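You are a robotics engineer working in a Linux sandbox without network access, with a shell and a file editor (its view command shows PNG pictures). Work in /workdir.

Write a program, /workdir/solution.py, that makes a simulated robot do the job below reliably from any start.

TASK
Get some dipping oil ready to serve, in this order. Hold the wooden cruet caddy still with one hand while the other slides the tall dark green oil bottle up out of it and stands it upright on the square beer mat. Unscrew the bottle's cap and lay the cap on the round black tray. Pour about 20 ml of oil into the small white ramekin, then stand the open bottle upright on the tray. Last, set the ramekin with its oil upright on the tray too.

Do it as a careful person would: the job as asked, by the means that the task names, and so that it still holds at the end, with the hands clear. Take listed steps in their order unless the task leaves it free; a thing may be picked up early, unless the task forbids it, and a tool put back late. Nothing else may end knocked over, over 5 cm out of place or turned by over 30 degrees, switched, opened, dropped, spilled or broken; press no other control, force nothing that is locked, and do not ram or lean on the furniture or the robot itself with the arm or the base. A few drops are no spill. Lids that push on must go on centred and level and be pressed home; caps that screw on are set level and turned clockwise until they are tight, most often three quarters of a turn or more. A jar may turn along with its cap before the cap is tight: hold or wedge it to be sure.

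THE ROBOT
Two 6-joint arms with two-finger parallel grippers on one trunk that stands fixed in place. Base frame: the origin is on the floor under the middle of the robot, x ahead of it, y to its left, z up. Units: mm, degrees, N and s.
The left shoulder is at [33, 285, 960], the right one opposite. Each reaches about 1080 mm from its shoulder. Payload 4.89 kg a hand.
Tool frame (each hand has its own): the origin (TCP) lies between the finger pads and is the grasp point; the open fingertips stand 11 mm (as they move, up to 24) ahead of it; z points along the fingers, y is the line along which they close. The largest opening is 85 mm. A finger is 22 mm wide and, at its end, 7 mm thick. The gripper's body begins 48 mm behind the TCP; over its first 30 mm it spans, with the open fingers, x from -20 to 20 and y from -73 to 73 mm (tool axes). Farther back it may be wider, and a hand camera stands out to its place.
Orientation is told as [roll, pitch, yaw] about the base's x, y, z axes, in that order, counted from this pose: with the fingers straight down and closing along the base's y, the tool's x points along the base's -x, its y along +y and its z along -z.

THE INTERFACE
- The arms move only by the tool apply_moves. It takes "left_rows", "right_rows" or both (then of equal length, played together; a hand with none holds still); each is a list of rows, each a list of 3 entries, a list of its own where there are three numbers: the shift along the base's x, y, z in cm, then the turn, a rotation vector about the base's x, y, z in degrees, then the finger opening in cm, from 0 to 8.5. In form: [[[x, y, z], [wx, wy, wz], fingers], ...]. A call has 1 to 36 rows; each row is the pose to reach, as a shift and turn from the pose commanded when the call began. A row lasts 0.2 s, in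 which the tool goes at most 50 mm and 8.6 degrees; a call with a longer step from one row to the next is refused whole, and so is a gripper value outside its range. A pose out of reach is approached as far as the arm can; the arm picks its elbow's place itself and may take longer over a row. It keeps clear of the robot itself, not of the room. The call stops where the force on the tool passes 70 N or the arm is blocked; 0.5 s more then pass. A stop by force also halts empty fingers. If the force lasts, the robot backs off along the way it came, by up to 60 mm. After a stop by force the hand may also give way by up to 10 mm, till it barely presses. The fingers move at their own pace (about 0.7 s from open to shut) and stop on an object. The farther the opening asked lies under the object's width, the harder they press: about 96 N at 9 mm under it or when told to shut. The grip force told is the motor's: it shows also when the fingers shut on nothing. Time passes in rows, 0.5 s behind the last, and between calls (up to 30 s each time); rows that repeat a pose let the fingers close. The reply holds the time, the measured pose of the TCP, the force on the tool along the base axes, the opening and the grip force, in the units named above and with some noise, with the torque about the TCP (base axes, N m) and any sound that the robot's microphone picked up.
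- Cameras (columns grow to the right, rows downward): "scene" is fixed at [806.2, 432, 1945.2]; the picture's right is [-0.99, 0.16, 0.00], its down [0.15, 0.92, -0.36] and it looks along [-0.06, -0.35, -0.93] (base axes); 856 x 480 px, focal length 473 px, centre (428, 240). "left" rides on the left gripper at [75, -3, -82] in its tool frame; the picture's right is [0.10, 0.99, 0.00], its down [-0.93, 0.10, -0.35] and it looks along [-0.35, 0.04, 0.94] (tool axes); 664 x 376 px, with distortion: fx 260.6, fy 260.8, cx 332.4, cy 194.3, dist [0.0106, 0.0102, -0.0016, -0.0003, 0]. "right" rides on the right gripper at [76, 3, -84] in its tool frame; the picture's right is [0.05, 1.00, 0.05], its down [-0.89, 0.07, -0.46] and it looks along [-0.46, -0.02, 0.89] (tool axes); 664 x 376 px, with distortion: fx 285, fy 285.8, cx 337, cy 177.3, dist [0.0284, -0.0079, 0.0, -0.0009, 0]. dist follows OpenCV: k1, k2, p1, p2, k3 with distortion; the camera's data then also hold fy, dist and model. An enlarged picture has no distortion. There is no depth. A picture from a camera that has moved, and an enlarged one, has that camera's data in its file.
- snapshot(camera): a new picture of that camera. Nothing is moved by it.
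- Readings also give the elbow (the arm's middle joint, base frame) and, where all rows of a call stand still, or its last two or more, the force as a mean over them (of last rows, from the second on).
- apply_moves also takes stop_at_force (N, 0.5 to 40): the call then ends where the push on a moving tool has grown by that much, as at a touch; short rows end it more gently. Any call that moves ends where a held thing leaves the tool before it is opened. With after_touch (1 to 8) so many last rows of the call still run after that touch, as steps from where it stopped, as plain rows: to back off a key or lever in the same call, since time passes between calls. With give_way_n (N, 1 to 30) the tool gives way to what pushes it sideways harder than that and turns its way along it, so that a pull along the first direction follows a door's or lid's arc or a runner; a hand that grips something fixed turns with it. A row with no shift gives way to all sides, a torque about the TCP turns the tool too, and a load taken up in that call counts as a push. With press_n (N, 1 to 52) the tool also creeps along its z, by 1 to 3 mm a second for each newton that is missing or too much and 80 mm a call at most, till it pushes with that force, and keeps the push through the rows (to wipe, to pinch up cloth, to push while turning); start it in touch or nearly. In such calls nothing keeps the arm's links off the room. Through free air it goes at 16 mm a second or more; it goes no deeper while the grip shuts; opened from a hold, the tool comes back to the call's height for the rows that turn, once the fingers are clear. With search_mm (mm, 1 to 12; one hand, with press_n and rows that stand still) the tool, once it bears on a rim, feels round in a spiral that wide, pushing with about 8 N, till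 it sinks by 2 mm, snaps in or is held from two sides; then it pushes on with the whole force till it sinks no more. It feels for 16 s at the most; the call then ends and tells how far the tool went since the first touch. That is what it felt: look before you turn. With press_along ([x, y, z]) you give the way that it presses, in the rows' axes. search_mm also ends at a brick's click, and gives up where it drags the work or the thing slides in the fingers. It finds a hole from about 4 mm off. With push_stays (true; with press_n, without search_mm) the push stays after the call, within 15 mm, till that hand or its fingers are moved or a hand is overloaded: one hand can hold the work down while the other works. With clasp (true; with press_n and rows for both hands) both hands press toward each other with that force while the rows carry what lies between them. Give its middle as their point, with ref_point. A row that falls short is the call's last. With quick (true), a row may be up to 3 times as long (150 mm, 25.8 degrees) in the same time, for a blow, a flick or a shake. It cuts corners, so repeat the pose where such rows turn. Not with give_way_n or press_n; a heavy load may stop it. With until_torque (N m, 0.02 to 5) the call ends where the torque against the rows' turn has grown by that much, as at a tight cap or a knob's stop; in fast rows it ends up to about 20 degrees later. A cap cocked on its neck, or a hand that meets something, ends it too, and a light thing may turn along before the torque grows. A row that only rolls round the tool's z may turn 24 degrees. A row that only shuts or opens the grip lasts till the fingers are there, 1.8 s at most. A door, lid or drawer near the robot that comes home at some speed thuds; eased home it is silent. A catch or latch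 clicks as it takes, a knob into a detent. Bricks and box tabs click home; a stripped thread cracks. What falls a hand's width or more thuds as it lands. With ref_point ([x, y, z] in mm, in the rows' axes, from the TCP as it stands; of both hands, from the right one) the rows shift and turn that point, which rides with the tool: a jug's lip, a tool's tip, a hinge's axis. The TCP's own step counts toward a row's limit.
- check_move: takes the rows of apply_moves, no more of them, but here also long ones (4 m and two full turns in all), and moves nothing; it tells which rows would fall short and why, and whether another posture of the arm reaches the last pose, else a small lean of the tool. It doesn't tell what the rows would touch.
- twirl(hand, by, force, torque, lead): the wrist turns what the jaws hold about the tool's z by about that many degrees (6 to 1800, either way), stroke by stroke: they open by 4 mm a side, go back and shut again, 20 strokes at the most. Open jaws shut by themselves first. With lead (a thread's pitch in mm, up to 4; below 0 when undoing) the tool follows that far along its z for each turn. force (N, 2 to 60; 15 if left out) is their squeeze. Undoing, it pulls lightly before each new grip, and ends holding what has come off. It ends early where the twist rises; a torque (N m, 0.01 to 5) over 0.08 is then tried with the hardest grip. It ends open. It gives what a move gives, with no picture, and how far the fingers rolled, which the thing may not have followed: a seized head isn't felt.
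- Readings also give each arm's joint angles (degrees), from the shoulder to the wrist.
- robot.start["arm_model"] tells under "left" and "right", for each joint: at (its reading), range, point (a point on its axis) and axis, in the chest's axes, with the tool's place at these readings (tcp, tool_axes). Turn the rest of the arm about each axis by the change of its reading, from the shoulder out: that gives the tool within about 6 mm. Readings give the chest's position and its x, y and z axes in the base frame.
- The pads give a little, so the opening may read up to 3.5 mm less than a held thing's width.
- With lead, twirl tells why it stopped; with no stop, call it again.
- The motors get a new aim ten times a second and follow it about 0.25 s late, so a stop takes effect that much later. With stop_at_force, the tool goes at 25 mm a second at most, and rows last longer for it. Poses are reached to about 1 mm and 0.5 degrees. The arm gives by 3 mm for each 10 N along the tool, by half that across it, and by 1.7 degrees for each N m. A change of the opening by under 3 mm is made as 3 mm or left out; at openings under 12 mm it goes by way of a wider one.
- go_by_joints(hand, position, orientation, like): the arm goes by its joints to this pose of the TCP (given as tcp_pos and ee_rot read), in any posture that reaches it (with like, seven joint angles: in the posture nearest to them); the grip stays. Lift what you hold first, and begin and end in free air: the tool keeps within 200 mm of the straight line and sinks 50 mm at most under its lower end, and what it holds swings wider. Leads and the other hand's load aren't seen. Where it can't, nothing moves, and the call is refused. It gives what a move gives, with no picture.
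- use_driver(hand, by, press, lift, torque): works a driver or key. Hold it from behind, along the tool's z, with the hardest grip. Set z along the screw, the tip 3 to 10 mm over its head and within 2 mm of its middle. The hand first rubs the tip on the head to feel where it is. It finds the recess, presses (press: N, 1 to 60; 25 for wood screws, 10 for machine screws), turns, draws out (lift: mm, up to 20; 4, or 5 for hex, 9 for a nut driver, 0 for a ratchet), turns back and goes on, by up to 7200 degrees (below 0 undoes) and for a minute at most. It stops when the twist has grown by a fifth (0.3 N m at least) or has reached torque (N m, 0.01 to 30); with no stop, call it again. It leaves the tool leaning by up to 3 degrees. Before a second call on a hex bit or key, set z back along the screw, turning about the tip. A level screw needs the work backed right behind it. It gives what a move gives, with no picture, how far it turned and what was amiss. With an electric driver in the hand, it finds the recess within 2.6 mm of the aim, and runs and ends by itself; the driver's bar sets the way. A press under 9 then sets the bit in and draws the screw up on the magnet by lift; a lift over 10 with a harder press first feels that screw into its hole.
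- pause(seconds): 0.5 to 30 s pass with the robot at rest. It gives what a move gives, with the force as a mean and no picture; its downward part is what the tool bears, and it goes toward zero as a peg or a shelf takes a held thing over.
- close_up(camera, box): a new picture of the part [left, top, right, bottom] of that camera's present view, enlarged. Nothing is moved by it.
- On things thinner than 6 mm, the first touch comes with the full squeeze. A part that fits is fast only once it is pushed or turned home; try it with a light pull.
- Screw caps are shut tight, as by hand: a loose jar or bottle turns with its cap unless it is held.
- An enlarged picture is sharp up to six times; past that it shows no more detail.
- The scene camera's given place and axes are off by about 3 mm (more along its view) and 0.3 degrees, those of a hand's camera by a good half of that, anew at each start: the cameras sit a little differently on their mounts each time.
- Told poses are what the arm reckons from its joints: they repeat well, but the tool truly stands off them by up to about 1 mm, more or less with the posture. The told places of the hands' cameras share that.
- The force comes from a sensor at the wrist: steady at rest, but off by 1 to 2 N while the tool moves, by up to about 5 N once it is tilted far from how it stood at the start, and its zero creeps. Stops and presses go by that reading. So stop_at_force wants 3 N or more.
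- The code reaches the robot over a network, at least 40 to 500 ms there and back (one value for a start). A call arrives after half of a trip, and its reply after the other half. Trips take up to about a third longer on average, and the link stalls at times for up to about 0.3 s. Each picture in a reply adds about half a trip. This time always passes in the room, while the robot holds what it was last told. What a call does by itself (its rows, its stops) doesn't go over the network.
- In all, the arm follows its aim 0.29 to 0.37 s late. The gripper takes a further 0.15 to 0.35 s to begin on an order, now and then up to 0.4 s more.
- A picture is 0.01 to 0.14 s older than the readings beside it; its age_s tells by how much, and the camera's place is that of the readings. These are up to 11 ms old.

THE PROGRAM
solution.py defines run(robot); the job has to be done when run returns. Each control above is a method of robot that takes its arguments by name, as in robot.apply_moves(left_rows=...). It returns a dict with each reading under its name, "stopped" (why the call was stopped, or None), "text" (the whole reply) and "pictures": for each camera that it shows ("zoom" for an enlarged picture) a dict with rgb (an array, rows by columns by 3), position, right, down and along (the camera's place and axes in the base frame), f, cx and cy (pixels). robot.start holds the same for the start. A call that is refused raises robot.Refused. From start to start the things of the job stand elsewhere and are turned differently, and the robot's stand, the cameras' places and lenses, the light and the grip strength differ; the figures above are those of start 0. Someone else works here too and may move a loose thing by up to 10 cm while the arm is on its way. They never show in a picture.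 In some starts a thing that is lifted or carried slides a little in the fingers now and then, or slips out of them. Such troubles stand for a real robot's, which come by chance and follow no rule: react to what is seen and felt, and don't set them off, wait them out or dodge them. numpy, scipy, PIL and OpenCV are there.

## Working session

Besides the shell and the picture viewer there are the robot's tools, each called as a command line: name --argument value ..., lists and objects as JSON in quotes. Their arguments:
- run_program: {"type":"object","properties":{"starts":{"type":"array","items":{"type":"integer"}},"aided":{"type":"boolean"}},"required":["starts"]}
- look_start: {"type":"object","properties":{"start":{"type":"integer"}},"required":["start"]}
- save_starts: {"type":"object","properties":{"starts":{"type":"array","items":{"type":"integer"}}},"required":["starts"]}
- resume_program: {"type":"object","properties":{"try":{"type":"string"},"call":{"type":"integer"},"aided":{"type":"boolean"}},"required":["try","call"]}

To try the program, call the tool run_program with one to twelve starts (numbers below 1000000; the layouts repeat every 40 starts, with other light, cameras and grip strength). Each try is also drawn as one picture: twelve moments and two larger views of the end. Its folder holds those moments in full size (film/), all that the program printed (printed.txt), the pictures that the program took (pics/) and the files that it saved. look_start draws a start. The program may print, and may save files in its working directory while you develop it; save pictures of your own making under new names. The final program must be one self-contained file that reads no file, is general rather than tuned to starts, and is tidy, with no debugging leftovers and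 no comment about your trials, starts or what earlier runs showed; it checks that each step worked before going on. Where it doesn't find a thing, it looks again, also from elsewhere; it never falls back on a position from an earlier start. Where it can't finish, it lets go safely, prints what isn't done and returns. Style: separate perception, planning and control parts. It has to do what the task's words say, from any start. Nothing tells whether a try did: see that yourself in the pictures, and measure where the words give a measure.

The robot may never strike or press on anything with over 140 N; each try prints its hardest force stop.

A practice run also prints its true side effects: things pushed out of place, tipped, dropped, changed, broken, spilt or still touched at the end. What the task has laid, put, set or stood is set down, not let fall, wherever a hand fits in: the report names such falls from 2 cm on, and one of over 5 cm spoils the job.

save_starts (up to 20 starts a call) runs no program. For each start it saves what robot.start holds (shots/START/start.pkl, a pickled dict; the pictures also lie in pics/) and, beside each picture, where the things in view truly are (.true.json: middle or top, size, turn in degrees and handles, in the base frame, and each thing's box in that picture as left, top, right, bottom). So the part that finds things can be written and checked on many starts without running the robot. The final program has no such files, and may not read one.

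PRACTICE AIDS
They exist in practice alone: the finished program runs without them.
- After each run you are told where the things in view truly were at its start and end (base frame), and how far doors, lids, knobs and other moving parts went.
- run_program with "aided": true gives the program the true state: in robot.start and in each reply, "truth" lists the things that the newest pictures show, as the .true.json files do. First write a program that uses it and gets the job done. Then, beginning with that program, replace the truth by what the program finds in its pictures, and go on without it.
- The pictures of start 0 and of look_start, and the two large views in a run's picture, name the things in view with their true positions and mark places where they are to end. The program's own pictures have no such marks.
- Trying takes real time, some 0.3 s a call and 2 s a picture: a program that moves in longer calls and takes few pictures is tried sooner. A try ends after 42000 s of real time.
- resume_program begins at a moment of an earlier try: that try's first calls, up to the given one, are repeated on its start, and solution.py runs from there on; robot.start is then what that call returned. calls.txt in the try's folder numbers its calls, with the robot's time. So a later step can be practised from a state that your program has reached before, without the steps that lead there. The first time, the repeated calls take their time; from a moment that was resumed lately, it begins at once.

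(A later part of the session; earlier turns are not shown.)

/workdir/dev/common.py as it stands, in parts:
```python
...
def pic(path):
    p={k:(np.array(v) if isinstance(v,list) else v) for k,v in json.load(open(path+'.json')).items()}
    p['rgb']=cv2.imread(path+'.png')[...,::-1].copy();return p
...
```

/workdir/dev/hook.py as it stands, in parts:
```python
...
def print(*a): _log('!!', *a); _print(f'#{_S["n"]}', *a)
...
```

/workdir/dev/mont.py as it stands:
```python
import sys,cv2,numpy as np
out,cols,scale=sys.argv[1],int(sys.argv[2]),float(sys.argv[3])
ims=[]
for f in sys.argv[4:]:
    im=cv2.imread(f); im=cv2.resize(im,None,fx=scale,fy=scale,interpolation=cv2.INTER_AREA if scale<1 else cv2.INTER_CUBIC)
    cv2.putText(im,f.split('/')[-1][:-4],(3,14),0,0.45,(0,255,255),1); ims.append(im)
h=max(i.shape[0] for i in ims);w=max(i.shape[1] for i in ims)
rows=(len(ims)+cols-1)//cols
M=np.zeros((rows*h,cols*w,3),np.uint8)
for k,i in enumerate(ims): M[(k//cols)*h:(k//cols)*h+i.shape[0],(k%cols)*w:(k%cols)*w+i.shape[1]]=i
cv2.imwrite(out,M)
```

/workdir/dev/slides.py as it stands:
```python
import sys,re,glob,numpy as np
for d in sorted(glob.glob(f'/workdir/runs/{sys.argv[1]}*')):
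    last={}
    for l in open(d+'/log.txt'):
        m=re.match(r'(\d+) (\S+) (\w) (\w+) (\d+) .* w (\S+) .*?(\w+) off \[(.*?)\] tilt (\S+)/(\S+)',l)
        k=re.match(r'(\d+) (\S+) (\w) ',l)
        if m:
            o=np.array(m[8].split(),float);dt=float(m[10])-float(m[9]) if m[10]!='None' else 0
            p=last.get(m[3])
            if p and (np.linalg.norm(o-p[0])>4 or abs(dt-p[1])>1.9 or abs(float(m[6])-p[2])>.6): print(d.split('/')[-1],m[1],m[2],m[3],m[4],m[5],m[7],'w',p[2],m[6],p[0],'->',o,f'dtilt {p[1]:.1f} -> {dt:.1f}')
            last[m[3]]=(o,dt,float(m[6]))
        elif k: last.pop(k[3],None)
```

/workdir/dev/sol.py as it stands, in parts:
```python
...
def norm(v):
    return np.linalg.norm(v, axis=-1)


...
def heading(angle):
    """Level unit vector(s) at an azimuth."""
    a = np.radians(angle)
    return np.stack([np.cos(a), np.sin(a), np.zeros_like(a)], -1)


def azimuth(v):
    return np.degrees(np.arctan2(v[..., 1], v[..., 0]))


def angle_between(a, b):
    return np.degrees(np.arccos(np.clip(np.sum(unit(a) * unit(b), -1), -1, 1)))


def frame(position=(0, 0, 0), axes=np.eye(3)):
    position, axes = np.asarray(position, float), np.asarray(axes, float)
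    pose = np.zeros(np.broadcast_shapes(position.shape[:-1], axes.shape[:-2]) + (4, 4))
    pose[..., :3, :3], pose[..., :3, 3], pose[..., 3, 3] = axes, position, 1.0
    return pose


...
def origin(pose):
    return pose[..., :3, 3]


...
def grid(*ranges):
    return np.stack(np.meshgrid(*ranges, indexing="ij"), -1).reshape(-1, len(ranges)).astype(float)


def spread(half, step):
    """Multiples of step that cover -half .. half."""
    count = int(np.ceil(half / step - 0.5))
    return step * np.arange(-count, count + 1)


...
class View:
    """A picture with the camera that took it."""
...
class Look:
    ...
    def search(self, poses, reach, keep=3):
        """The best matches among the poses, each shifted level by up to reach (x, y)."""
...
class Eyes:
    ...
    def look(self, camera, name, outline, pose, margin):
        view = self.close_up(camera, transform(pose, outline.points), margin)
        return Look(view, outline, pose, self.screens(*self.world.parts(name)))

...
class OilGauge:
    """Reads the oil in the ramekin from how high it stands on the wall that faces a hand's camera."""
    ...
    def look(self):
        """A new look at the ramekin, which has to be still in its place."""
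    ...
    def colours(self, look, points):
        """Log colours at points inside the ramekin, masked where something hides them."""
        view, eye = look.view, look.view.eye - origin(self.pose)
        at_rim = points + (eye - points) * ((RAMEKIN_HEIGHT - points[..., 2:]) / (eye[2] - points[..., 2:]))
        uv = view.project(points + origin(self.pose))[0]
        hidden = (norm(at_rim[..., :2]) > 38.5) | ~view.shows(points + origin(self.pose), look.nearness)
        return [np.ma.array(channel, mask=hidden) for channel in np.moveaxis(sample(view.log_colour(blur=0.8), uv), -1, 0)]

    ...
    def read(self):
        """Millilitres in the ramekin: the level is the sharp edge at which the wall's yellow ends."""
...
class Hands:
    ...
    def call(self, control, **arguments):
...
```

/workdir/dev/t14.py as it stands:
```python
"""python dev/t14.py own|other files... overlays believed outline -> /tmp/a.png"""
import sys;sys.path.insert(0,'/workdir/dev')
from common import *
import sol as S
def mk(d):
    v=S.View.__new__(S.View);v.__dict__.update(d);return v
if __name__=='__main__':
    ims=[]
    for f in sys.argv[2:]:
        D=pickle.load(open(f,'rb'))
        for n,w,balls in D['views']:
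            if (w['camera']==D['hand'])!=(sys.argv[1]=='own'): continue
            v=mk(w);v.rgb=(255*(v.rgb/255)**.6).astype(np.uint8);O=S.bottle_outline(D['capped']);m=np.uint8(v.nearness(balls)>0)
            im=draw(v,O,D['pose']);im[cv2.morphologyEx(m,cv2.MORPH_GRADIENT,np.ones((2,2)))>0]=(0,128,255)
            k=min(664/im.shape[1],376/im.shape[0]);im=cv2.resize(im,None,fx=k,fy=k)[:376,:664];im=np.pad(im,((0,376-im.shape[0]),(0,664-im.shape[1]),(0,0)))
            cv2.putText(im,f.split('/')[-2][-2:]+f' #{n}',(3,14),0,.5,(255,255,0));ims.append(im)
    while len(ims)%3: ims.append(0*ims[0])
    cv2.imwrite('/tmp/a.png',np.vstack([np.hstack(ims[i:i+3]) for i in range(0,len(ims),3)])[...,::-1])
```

View /tmp/a.png

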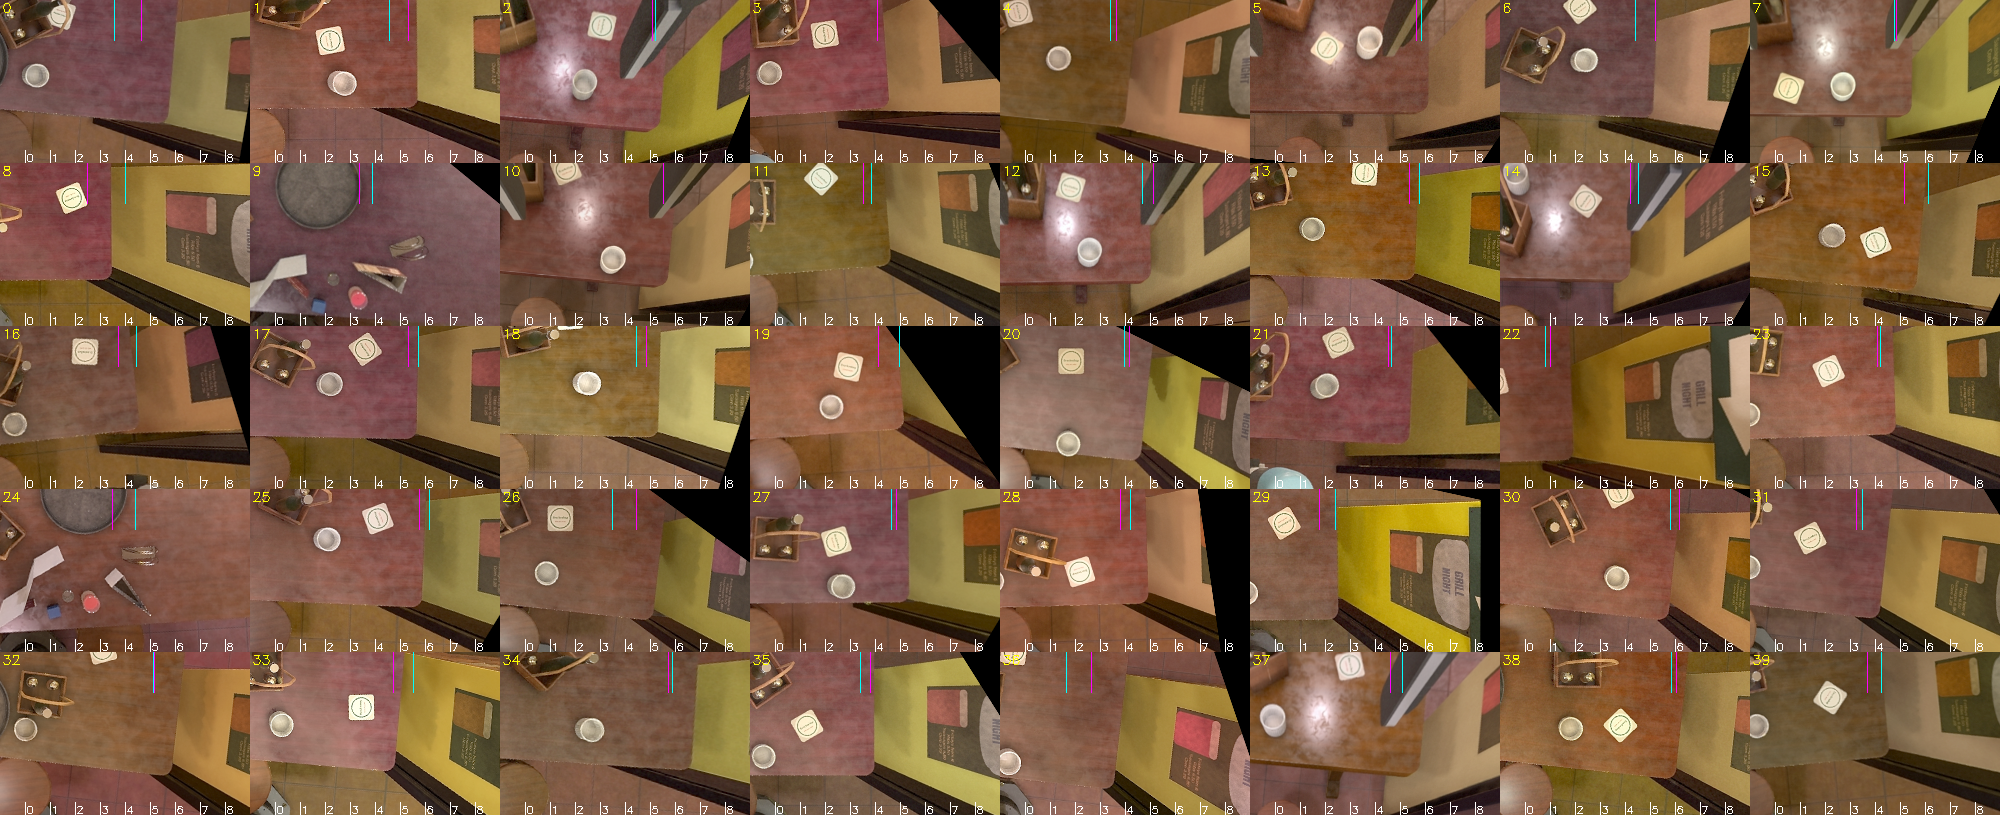

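```bash
cd /workdir && python dev/slides.py 016 | sed 's/016_start//' | cut -c1-120 | head -70; for f in runs/016_start*/log.txt; do grep -c '^  slide' $f; done | tr '\n' ' '; ls runs/016_start*/slide*.pkl | wc -l
```

```text
100 36 59.1 r travel 21 bottle w 21.1 20.9 [ 5.2 -0.2  0.5] -> [ 6.4 -0.8  6.8] dtilt 0.7 -> -0.4
100 39 63.0 r travel 9 bottle w 20.9 20.9 [ 6.4 -0.8  6.8] -> [ 2.2 -0.6  1.3] dtilt -0.4 -> 0.5
100 98 196.6 r dose 17 bottle w 51.9 51.9 [0.5 0.2 3.3] -> [ 1.1 -0.   8.7] dtilt -0.9 -> -3.0
100 102 199.6 r lean 2 bottle w 51.9 51.9 [ 1.1 -0.   8.7] -> [-2.  -0.5  8.3] dtilt -3.0 -> -0.8
100 107 209.7 r dose 17 bottle w 51.9 51.9 [-2.3 -0.4  8.6] -> [ 0.6 -0.5 12.1] dtilt -0.8 -> -2.9
100 111 212.7 r lean 2 bottle w 51.9 51.9 [ 0.6 -0.5 12.1] -> [-1.9 -1.  13.2] dtilt -2.9 -> -0.1
100 140 255.2 r lean 1 bottle w 51.9 51.9 [-1.3 -0.4 12.9] -> [-1.7 -0.5  5.1] dtilt -0.2 -> -0.2
100 161 285.7 r lean 2 bottle w 51.9 51.9 [-1.7  0.3  4.2] -> [ 0.9 -0.2 -3.8] dtilt -0.8 -> -1.5
100 170 298.1 r lean 1 bottle w 51.9 51.9 [ 1.9 -0.4 -3.3] -> [ 0.5 -0.5 -5.1] dtilt -3.2 -> -1.3
44 37 68.4 l travel 36 bottle w 21.2 21.2 [2.3 0.  1.2] -> [ 8.2 -0.7 12.9] dtilt -0.8 -> 1.8
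44 40 71.5 l travel 3 bottle w 21.2 21.2 [ 8.2 -0.7 12.9] -> [ 0.3 -0.3 -1.4] dtilt 1.8 -> 0.9
44 64 118.1 r travel 21 bottle w 52.0 52.0 [-1.5  0.1  1.2] -> [-0.1  0.3  6.5] dtilt -0.1 -> -0.3
44 103 215.9 r lean 2 bottle w 52.0 52.0 [-0.4 -0.1  9.5] -> [-1.5  0.2  0.2] dtilt -0.8 -> -0.8
44 174 335.0 r lean 18 bottle w 52.0 52.0 [-2.5  0.2 -2.6] -> [-2.4  0.2  4.1] dtilt 0.6 -> 0.0
44 177 346.6 r travel 25 bottle w 52.0 52.0 [-2.4  0.2  4.1] -> [-1.  -0.1 10.1] dtilt 0.0 -> 0.7
44 180 350.0 r travel 2 bottle w 52.0 52.0 [-1.  -0.1 10.1] -> [-2.5  0.2  1.3] dtilt 0.7 -> 0.8
54 33 59.5 r lift 13 bottle w 20.8 20.8 [10.9  0.6  8.2] -> [  3.1   0.2 -14.8] dtilt -2.1 -> 1.5
54 39 69.3 r travel 3 bottle w 20.8 20.8 [  3.9   0.5 -14.8] -> [ 1.8 -0.5  3.1] dtilt 0.7 -> 0.8
54 64 114.7 r travel 36 bottle w 52.8 51.8 [0.9 0.2 3.7] -> [2.4 0.  5.7] dtilt 0.0 -> -0.3
54 90 187.6 r travel 30 bottle w 51.8 51.5 [2.4 0.  5.7] -> [ 2.9  0.2 13.5] dtilt -0.3 -> 0.1
54 103 210.0 r lean 2 bottle w 51.5 51.5 [ 3.2  0.3 14.6] -> [-0.4  0.3  2.6] dtilt 0.0 -> 0.2
54 133 254.5 r lean 1 bottle w 51.8 51.8 [-0.5  0.2  8.3] -> [-0.9  0.4 -3.5] dtilt 0.3 -> -0.4
54 142 267.8 r lean 1 bottle w 51.8 51.8 [-1.3 -0.1 -3.7] -> [ -1.3   0.2 -12.8] dtilt -0.1 -> -0.5
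54 171 310.6 r lean 1 bottle w 51.8 51.8 [ -1.2  -0.2 -12.2] -> [-1.7 -0.2 -4.8] dtilt -0.2 -> -0.4
81 177 302.4 r lean 1 bottle w 52.5 52.5 [ 3.1 -0.9  0.2] -> [ 3.6 -0.7 -7.3] dtilt 0.2 -> -0.1
82 100 188.8 r lean 2 bottle w 52.4 52.4 [ 3.6  0.5 -1. ] -> [ 5.5 -0.1 10.6] dtilt 1.1 -> -0.9
82 113 207.4 r lean 1 bottle w 52.4 52.4 [ 5.4  0.3 11.2] -> [2.5 0.6 7.3] dtilt -0.3 -> 0.6
85 143 242.6 r lean 1 bottle w 53.2 53.2 [ 0.6 -1.4  2.9] -> [-2.  -0.6 -3.2] dtilt -0.8 -> -0.4
88 99 167.0 r lean 2 bottle w 53.1 53.1 [-2.2 -0.6  2.9] -> [-0.1 -0.3 -7.9] dtilt 0.1 -> -1.5
88 108 177.7 r lean 2 bottle w 53.1 53.1 [ 0.6 -0.3 -8. ] -> [ -4.3  -0.7 -25.1] dtilt -1.1 -> 0.0
88 113 183.4 r lean 1 bottle w 53.1 53.1 [ -5.    0.  -25.5] -> [ -5.9  -0.2 -14.8] dtilt 0.7 -> 1.0
88 118 190.1 r lean 2 bottle w 53.1 53.1 [ -6.    0.2 -15.2] -> [ -4.4   0.1 -34.3] dtilt 1.3 -> 0.8
88 123 196.8 r lean 2 bottle w 53.1 53.1 [ -5.   -0.5 -34.8] -> [-4.5  0.2 -8.9] dtilt 0.6 -> 0.5
88 128 202.5 r lean 1 bottle w 53.1 53.1 [-5.  -0.2 -8.7] -> [-4.  -0.3 -2.2] dtilt 0.2 -> 0.4
88 209 302.9 r travel 1 bottle w 53.1 53.1 [-4.   0.4 -2.5] -> [-4.2  0.2  4.3] dtilt -0.2 -> -0.1
96 131 216.7 r lean 1 bottle w 53.6 53.6 [-1.6 -0.  -0.6] -> [ 1.8  0.2 -6. ] dtilt 0.4 -> -1.1
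96 168 265.5 r lean 1 bottle w 53.6 53.6 [ 1.1 -0.4 -6. ] -> [-0.7  0.2 -7.8] dtilt -0.4 -> 1.8
96 177 287.0 r travel 2 bottle w 53.6 53.6 [-0.3 -0.1 -7.7] -> [-0.7  0.3 -1. ] dtilt 1.6 -> -0.2
97 85 170.3 r travel 18 bottle w 52.8 51.9 [-0.5  0.6 -0.3] -> [-0.9  0.2 -0. ] dtilt -0.3 -> -0.1
99 35 60.7 r lift 13 bottle w 21.6 21.2 [ 2.1 -0.3 30.6] -> [ 1.1 -0.5  3.9] dtilt -0.3 -> -0.1
99 38 67.3 r travel 23 bottle w 21.2 20.9 [ 1.1 -0.5  3.9] -> [ 2.9 -0.5 13.5] dtilt -0.1 -> -0.1
99 41 70.2 r travel 3 bottle w 20.9 20.9 [ 2.9 -0.5 13.5] -> [ 1.1 -0.6  4.1] dtilt -0.1 -> -0.4
99 78 161.8 l travel 25 cap w 27.5 23.2 [-0.3 -0.5  1.5] -> [-55.5  26.6   1.8] dtilt 0.4 -> 0.0
99 92 186.8 r lean 8 bottle w 52.7 52.0 [-0.2 -0.8  2.5] -> [-0.1  0.2  2.4] dtilt 0.1 -> 0.0
99 131 248.7 r dose 17 bottle w 52.0 52.0 [-0.9  0.1  5.6] -> [-1.6  0.3 10.1] dtilt -1.2 -> 0.0
99 147 270.5 r lean 1 bottle w 52.0 52.0 [-1.1  0.6  9.8] -> [-1.2  0.  -0.5] dtilt -0.3 -> 0.4
99 152 277.9 r lean 1 bottle w 52.0 52.0 [-1.3  0.6 -0.2] -> [-1.2  0.5 -7.2] dtilt 0.2 -> -0.9
99 165 297.8 r lean 1 bottle w 52.0 52.0 [-0.6  0.3 -7.3] -> [ -0.8   0.8 -22.3] dtilt -0.6 -> -0.3
99 170 305.2 r lean 1 bottle w 52.0 52.0 [ -0.7   0.4 -21.4] -> [  0.4  -0.1 -33.3] dtilt 0.2 -> -0.9
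99 187 330.6 r lean 2 bottle w 52.0 52.0 [  0.1  -0.1 -33.1] -> [ 3.5 -0.1 -6.9] dtilt -1.1 -> 0.5
29 25 27 25 29 27 33 5 27 24 26 26 40
```

```bash
cd /workdir && python dev/t14.py other runs/016_start88/slide{098,107,117}.pkl runs/016_start99/slide1{51,64}.pkl runs/016_start54/slide{141,032}.pkl runs/016_start82/slide099.pkl runs/016_start100/slide160.pkl; sed -n '/== lay the cap/,/== pour/p' runs/016_start99/log.txt | cut -c1-250
```

```text
== lay the cap on the tray
  see tray s#76:0.78/1.00 l#77:0.82/0.56 2 [751.3 585.5 753.6] err [ 3.3 -7.5 -0.9] sd [3.5 3.4 2.1]
78 161.8 l travel 25 [796.2 573.8 846. ] F [-0.4 -0.2  0.1] M [0.04, -0.07, -0.01] w 23.2 stopped in row 23 (left hand): the held thing left the tool; the commanded pose is now the measured one  cap off [-55.5  26.6   1.8] tilt 0.0/0
!! Trying to lay the cap on the tray: the cap slipped out of the left hand
79 163.8 l set_fingers 2 [796.4 573.6 845.9] F [-0.3 -0.3  0.3] M [0.04, -0.07, 0.0] w 54.4   
80 165.5 l release 4 [796.6 573.7 895.8] F [-0.8  0.4 -0.8] M [-0.05, -0.1, -0.03] w 54.4   
  see cap l#81:0.89/1.00 s#82:0.97/1.00 2 [775.9 514.3 758.3] err [ 0.9 -1.7  1.3] sd [2.1 2.7 2.2]
  see cap l#83:0.89/1.00 s#84:0.94/1.00 2 [775.8 514.1 757.7] err [ 0.8 -1.9  0.7] sd [1.7 2.2 2.5]
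  see tray l#85:0.78/0.62 s#86:0.75/0.74 2 [751.4 584.8 754.1] err [ 3.4 -8.2 -0.4] sd [2.8 3.1 2.4]
== pour the oil
```

View /tmp/a.png

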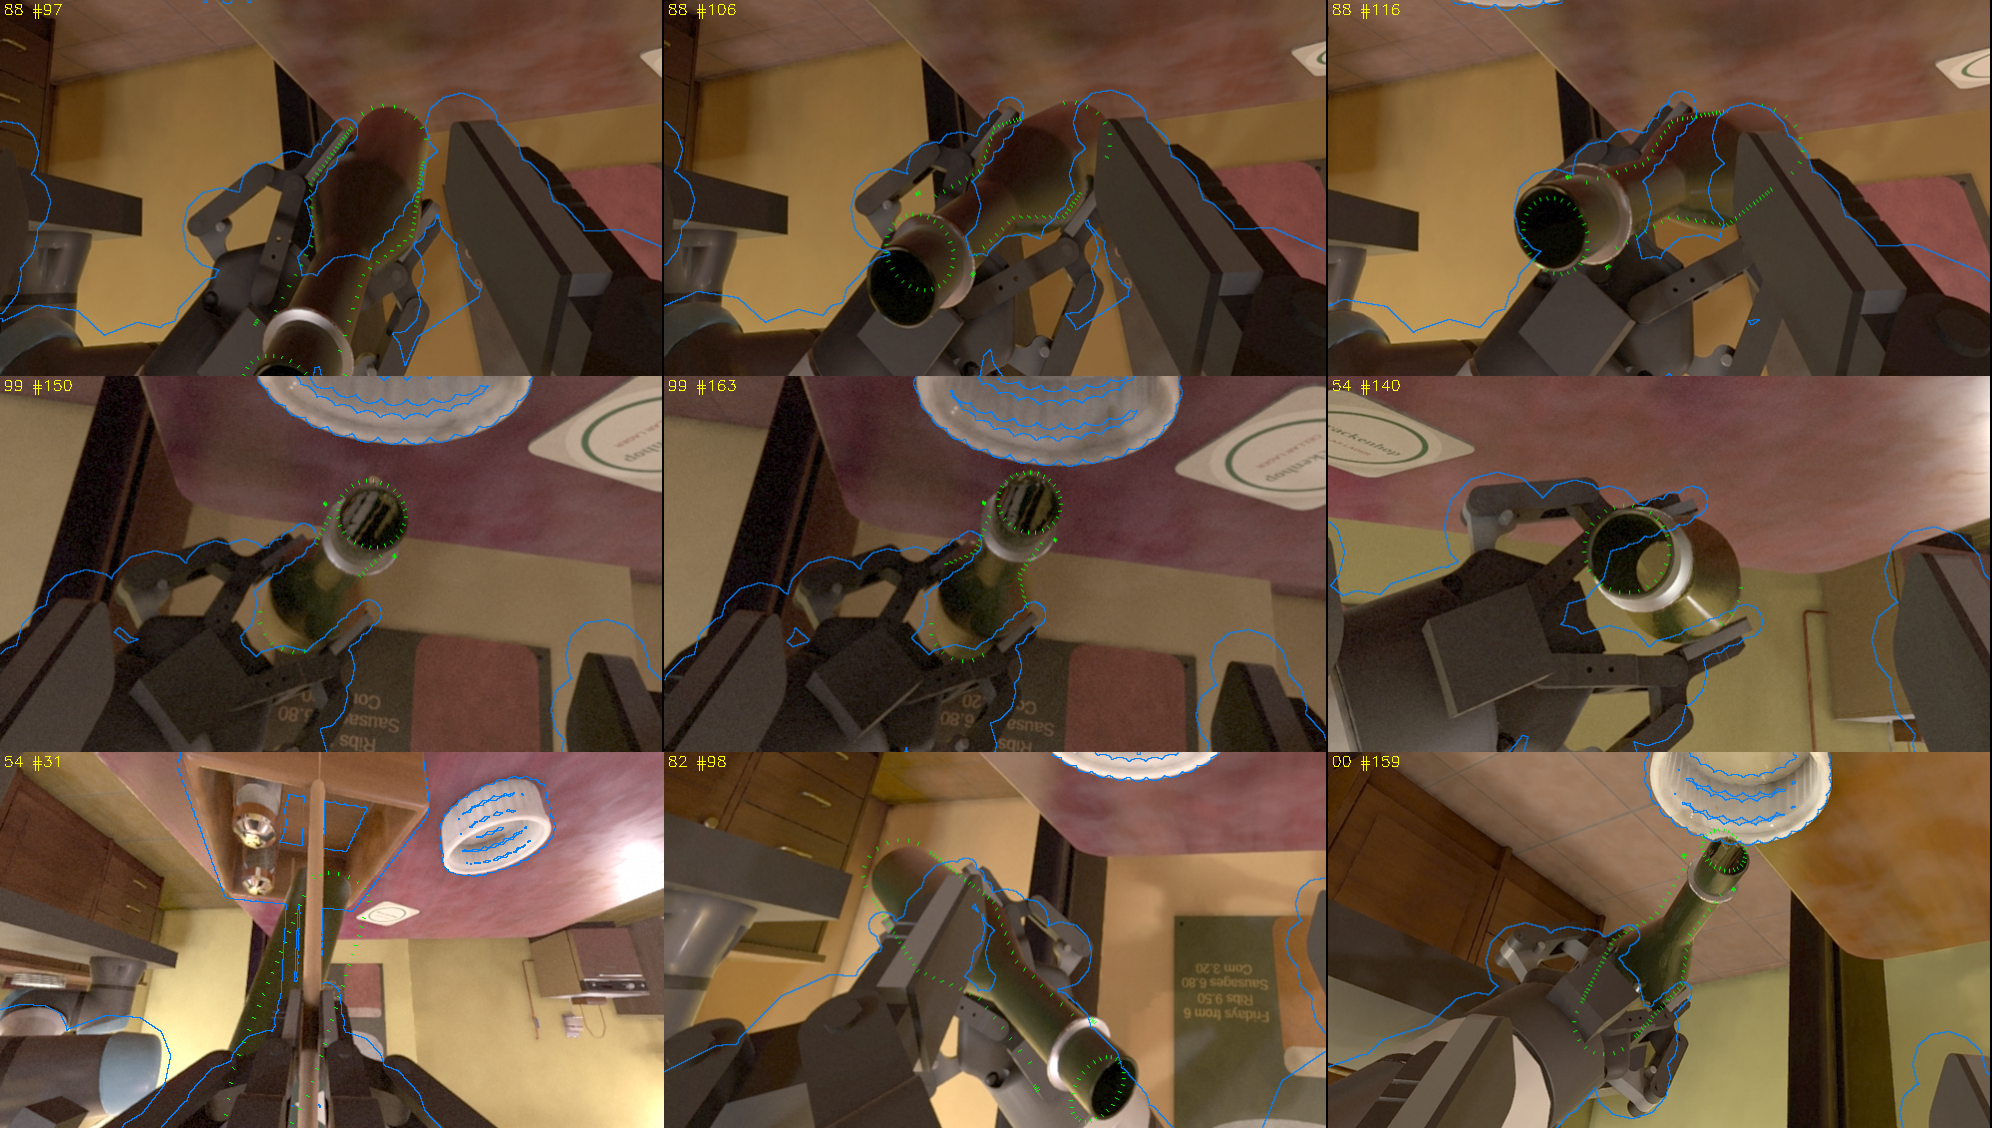

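```bash
cd /workdir && cat dev/picof.py; c() { grep '^  oil' runs/016_start$1/log.txt | grep -v ' 0.0$' | awk -v l="$2" 'index(l," "NR" "){printf "%s ", substr($2,2)}'; }; python dev/mont.py /tmp/a.png 4 0.6 $(python dev/picof.py 016_start100 $(c 100 " 1 3 7 9 ")) $(python dev/picof.py 016_start82 $(c 82 " 6 7 8 12 ")) $(python dev/picof.py 016_start85 $(c 85 " 3 5 8 11 "))
```

```text
"""python dev/picof.py run call... -> picture paths of these calls"""
import sys,glob,os
def pics(run):
    calls=[l.split() for l in open(f'/workdir/runs/{run}/calls.txt')]
    ns=[int(c[0]) for c in calls if c[3] in('snapshot','close_up')]
    fs=sorted(f for f in glob.glob(f'/workdir/runs/{run}/pics/*.png') if not os.path.basename(f).startswith('000'))
    return dict(zip(ns,fs))
if __name__=='__main__':
    p=pics(sys.argv[1]);print(*[p[int(n)] for n in sys.argv[2:]])Traceback (most recent call last):
  File "/workdir/dev/picof.py", line 9, in <module>
    p=pics(sys.argv[1]);print(*[p[int(n)] for n in sys.argv[2:]])
  File "/workdir/dev/picof.py", line 4, in pics
    calls=[l.split() for l in open(f'/workdir/runs/{run}/calls.txt')]
                              ~~~~^^^^^^^^^^^^^^^^^^^^^^^^^^^^^^^^^^
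FileNotFoundError: [Errno 2] No such file or directory: '/workdir/runs/016_start100/calls.txt'
Traceback (most recent call last):
  File "/workdir/dev/picof.py", line 9, in <module>
    p=pics(sys.argv[1]);print(*[p[int(n)] for n in sys.argv[2:]])
  File "/workdir/dev/picof.py", line 4, in pics
    calls=[l.split() for l in open(f'/workdir/runs/{run}/calls.txt')]
                              ~~~~^^^^^^^^^^^^^^^^^^^^^^^^^^^^^^^^^^
FileNotFoundError: [Errno 2] No such file or directory: '/workdir/runs/016_start82/calls.txt'
Traceback (most recent call last):
  File "/workdir/dev/picof.py", line 9, in <module>
    p=pics(sys.argv[1]);print(*[p[int(n)] for n in sys.argv[2:]])
  File "/workdir/dev/picof.py", line 4, in pics
    calls=[l.split() for l in open(f'/workdir/runs/{run}/calls.txt')]
                              ~~~~^^^^^^^^^^^^^^^^^^^^^^^^^^^^^^^^^^
FileNotFoundError: [Errno 2] No such file or directory: '/workdir/runs/016_start85/calls.txt'
Traceback (most recent call last):
  File "/workdir/dev/mont.py", line 7, in <module>
    h=max(i.shape[0] for i in ims);w=max(i.shape[1] for i in ims)
ValueError: max() iterable argument is empty
```

View /tmp/a.png

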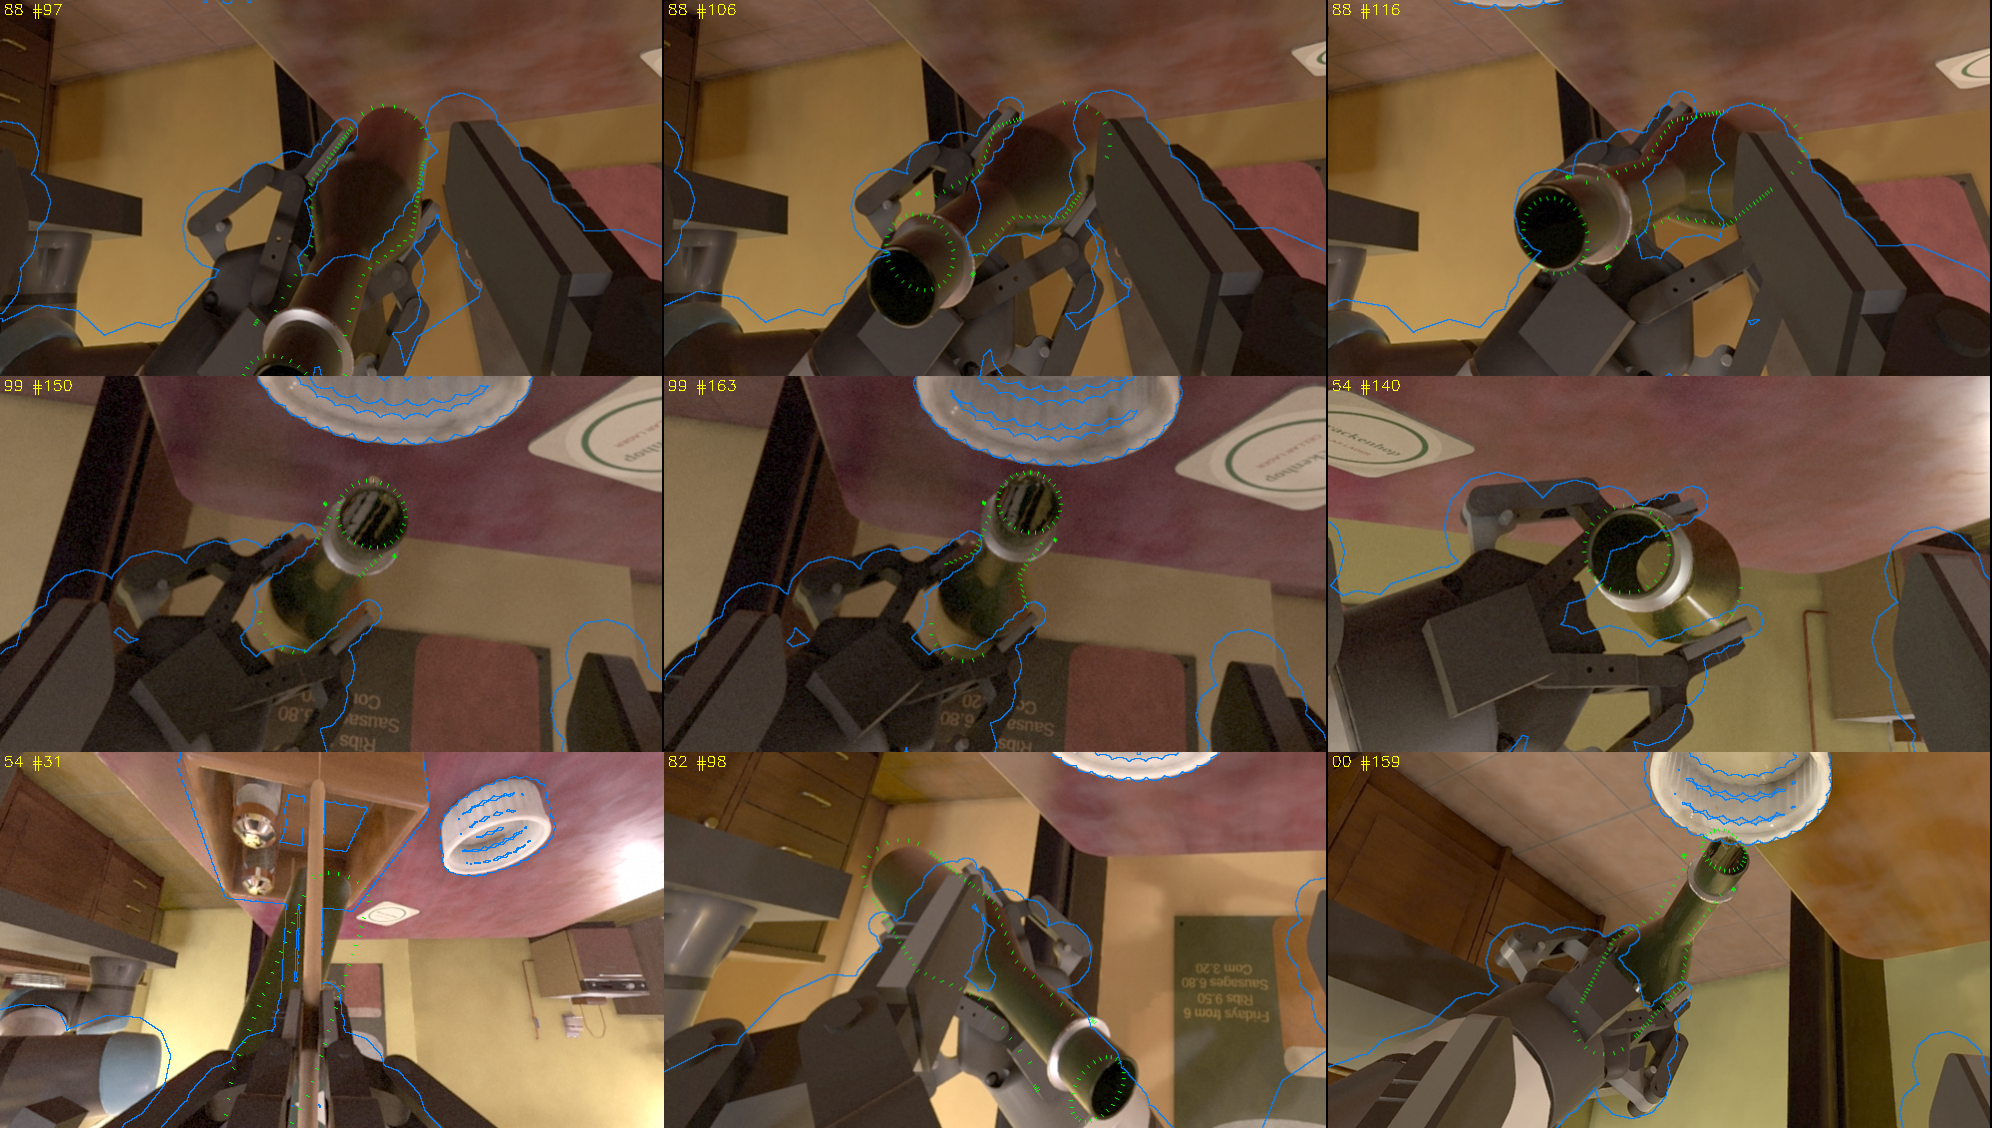

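```bash
cd /workdir && cat > dev/picof.py <<'E'
"""python dev/picof.py run call... -> picture paths of these calls"""
import sys,glob,os,re
def pics(run):
    d=f'/workdir/runs/{run}/'
    if os.path.exists(d+'calls.txt'): ns=[int(l.split()[0]) for l in open(d+'calls.txt') if l.split()[3] in('snapshot','close_up')]
    else: ns=sorted(set(range(1,999))-{int(l.split()[0]) for l in open(d+'log.txt') if l[0].isdigit()})
    fs=sorted(f for f in glob.glob(d+'pics/*.png') if not os.path.basename(f).startswith('000'))
    return dict(zip(ns,fs))
if __name__=='__main__':
    p=pics(sys.argv[1]);print(*[p[int(n)] for n in sys.argv[2:]])
E
c() { grep '^  oil' runs/016_start$1/log.txt | grep -v ' 0.0$' | awk -v l="$2" 'index(l," "NR" "){printf "%s ", substr($2,2)}'; }; python dev/mont.py /tmp/b.png 4 0.6 $(python dev/picof.py 016_start100 $(c 100 " 1 3 7 9 ")) $(python dev/picof.py 016_start82 $(c 82 " 6 7 8 12 ")) $(python dev/picof.py 016_start85 $(c 85 " 3 5 8 11 "))
```

```text
(no output)
```

View /tmp/b.png

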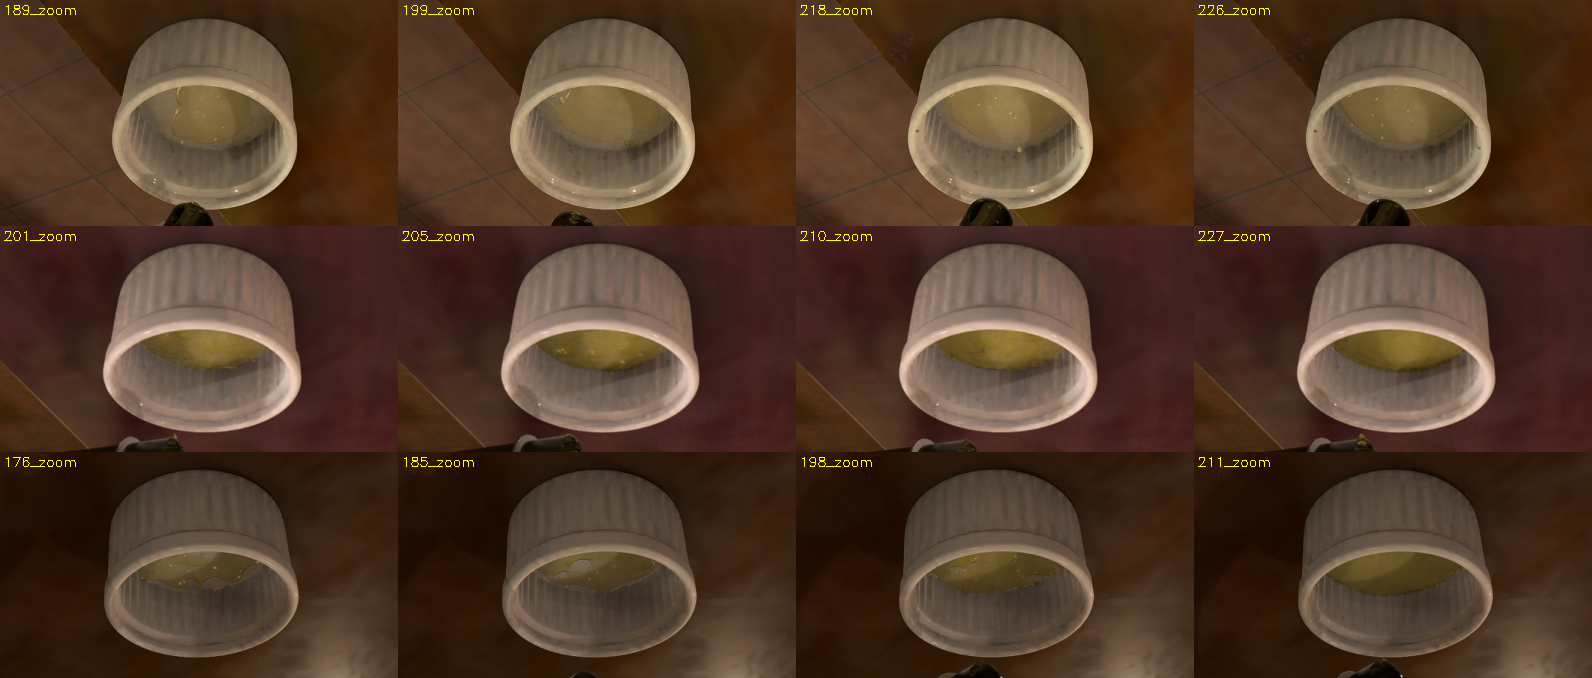

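```bash
cd /workdir && cat > dev/t16.py <<'E'
"""offline gauge: python dev/t16.py runs"""
import sys,re;sys.path.insert(0,'/workdir/dev')
from common import *
import sol as S
from picof import pics
from types import SimpleNamespace as N
np.set_printoptions(linewidth=250,precision=2,suppress=True)
for run in sys.argv[1:]:
    P=pics(run);g=None;out=[];Y=[]
    for l in open(f'/workdir/runs/{run}/log.txt'):
        if l.startswith('  see ramekin') and not g: pos=np.array(re.search(r'\[(.*?)\]',l)[1].split(),float)
        if l.startswith('  oil'):
            v=S.View('left',pic(P[int(l.split()[1][1:])][:-4]))
            g=g or S.OilGauge(N(world=N(poses={'ramekin':S.frame(pos)}),screens=lambda *a:S.NO_BALLS,close_up=lambda *a:v),'left')
            out.append(g.read());L=g.look()
            radii=g.FLOOR_RADIUS+g.FLARE*(g.HEIGHTS-g.FLOOR);ar=S.heading(S.azimuth(S.origin(g.pose)-v.eye)+np.arange(-45,45,.5))
            _,gr,b=g.colours(L,radii[:,None,None]*ar+g.HEIGHTS[:,None,None]*S.EZ);w=np.ma.median((gr-b)[g.HEIGHTS>22])
            fl=S.grid(S.spread(36,1.5),S.spread(36,1.5),[8]);_,gr,b=g.colours(L,fl[S.norm(fl[:,:2])<33.8]);Y.append((gr-b-w).compressed())
    n=next(i for i,o in enumerate(out+[9]) if o>.3)
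    print(run[9:],'el%.0f'%(90-S.angle_between(v.eye-pos,S.EZ)),'empty',np.percentile(np.concatenate(Y[:8]),[50,97,99.5]),'last',np.percentile(Y[-1],[5,50]),n,'%.2f'%max(out[:max(n,1)]),np.round(out[n:],1))
E
python dev/t16.py 015_start7{3,6} 016_start{44,54,81,82,85,88,92,96,97,99,100}
```

```text
73 el42 empty [0.07 0.12 0.13] last [0.27 0.31] 15 0.00 [ 5.   7.  12.7 20.5]
76 el42 empty [0.08 0.13 0.14] last [0.43 0.45] 17 0.00 [ 0.8  7.1 28.9]
44 el42 empty [0.04 0.06 0.07] last [0.24 0.26] 14 0.02 [ 4.6  8.5 11.2 14.  14.2 15.2 20.3]
54 el42 empty [0.04 0.06 0.07] last [0.43 0.53] 16 0.00 [0.7 7.6 7.6 9.6 8.4 8.4 8.5 9. ]
81 el41 empty [0.06 0.09 0.1 ] last [0.28 0.31] 13 0.00 [ 0.9  5.2  7.3  8.1  8.4  9.9 13.5 14.9 15.6 17.6]
82 el42 empty [0.07 0.11 0.11] last [0.57 0.63] 15 0.00 [ 1.8  6.4  7.2  7.1  8.5  8.6 12.3  9.6 12.1 13.5 14.7 14.2]
85 el41 empty [0.04 0.06 0.07] last [0.46 0.5 ] 14 0.00 [ 6.4  7.4  6.3  7.7  6.6  7.6  9.3  8.4 11.5 13.7 14.1]
88 el42 empty [0.08 0.13 0.14] last [0.34 0.36] 17 0.00 [ 2.6  6.1  8.3  9.2  7.9 10.  14.6 15.2 15.  15.3 20.1]
92 el41 empty [0.04 0.06 0.06] last [0.25 0.27] 13 0.00 [ 0.3  5.2  6.   7.3  8.9  9.7 12.3 12.  15.2 15.3 18.2 18.4 21.2]
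96 el42 empty [0.03 0.08 0.09] last [0.23 0.26] 16 0.00 [11.  13.  13.2 13.7 22.9]
97 el40 empty [0.06 0.14 0.15] last [0.64 0.7 ] 14 0.00 [ 2.   4.7  6.3  7.9  8.2  8.6 11.2 13.6 14.3 15.4]
99 el42 empty [0.05 0.07 0.08] last [0.27 0.4 ] 18 0.21 [7.6 7.  7.6 7.4 8.4]
100 el49 empty [0.05 0.1  0.12] last [0.2  0.25] 17 0.00 [4.2 2.5 1.3 1.1 1.2 1.3 3.5 4.6 4.9]
```

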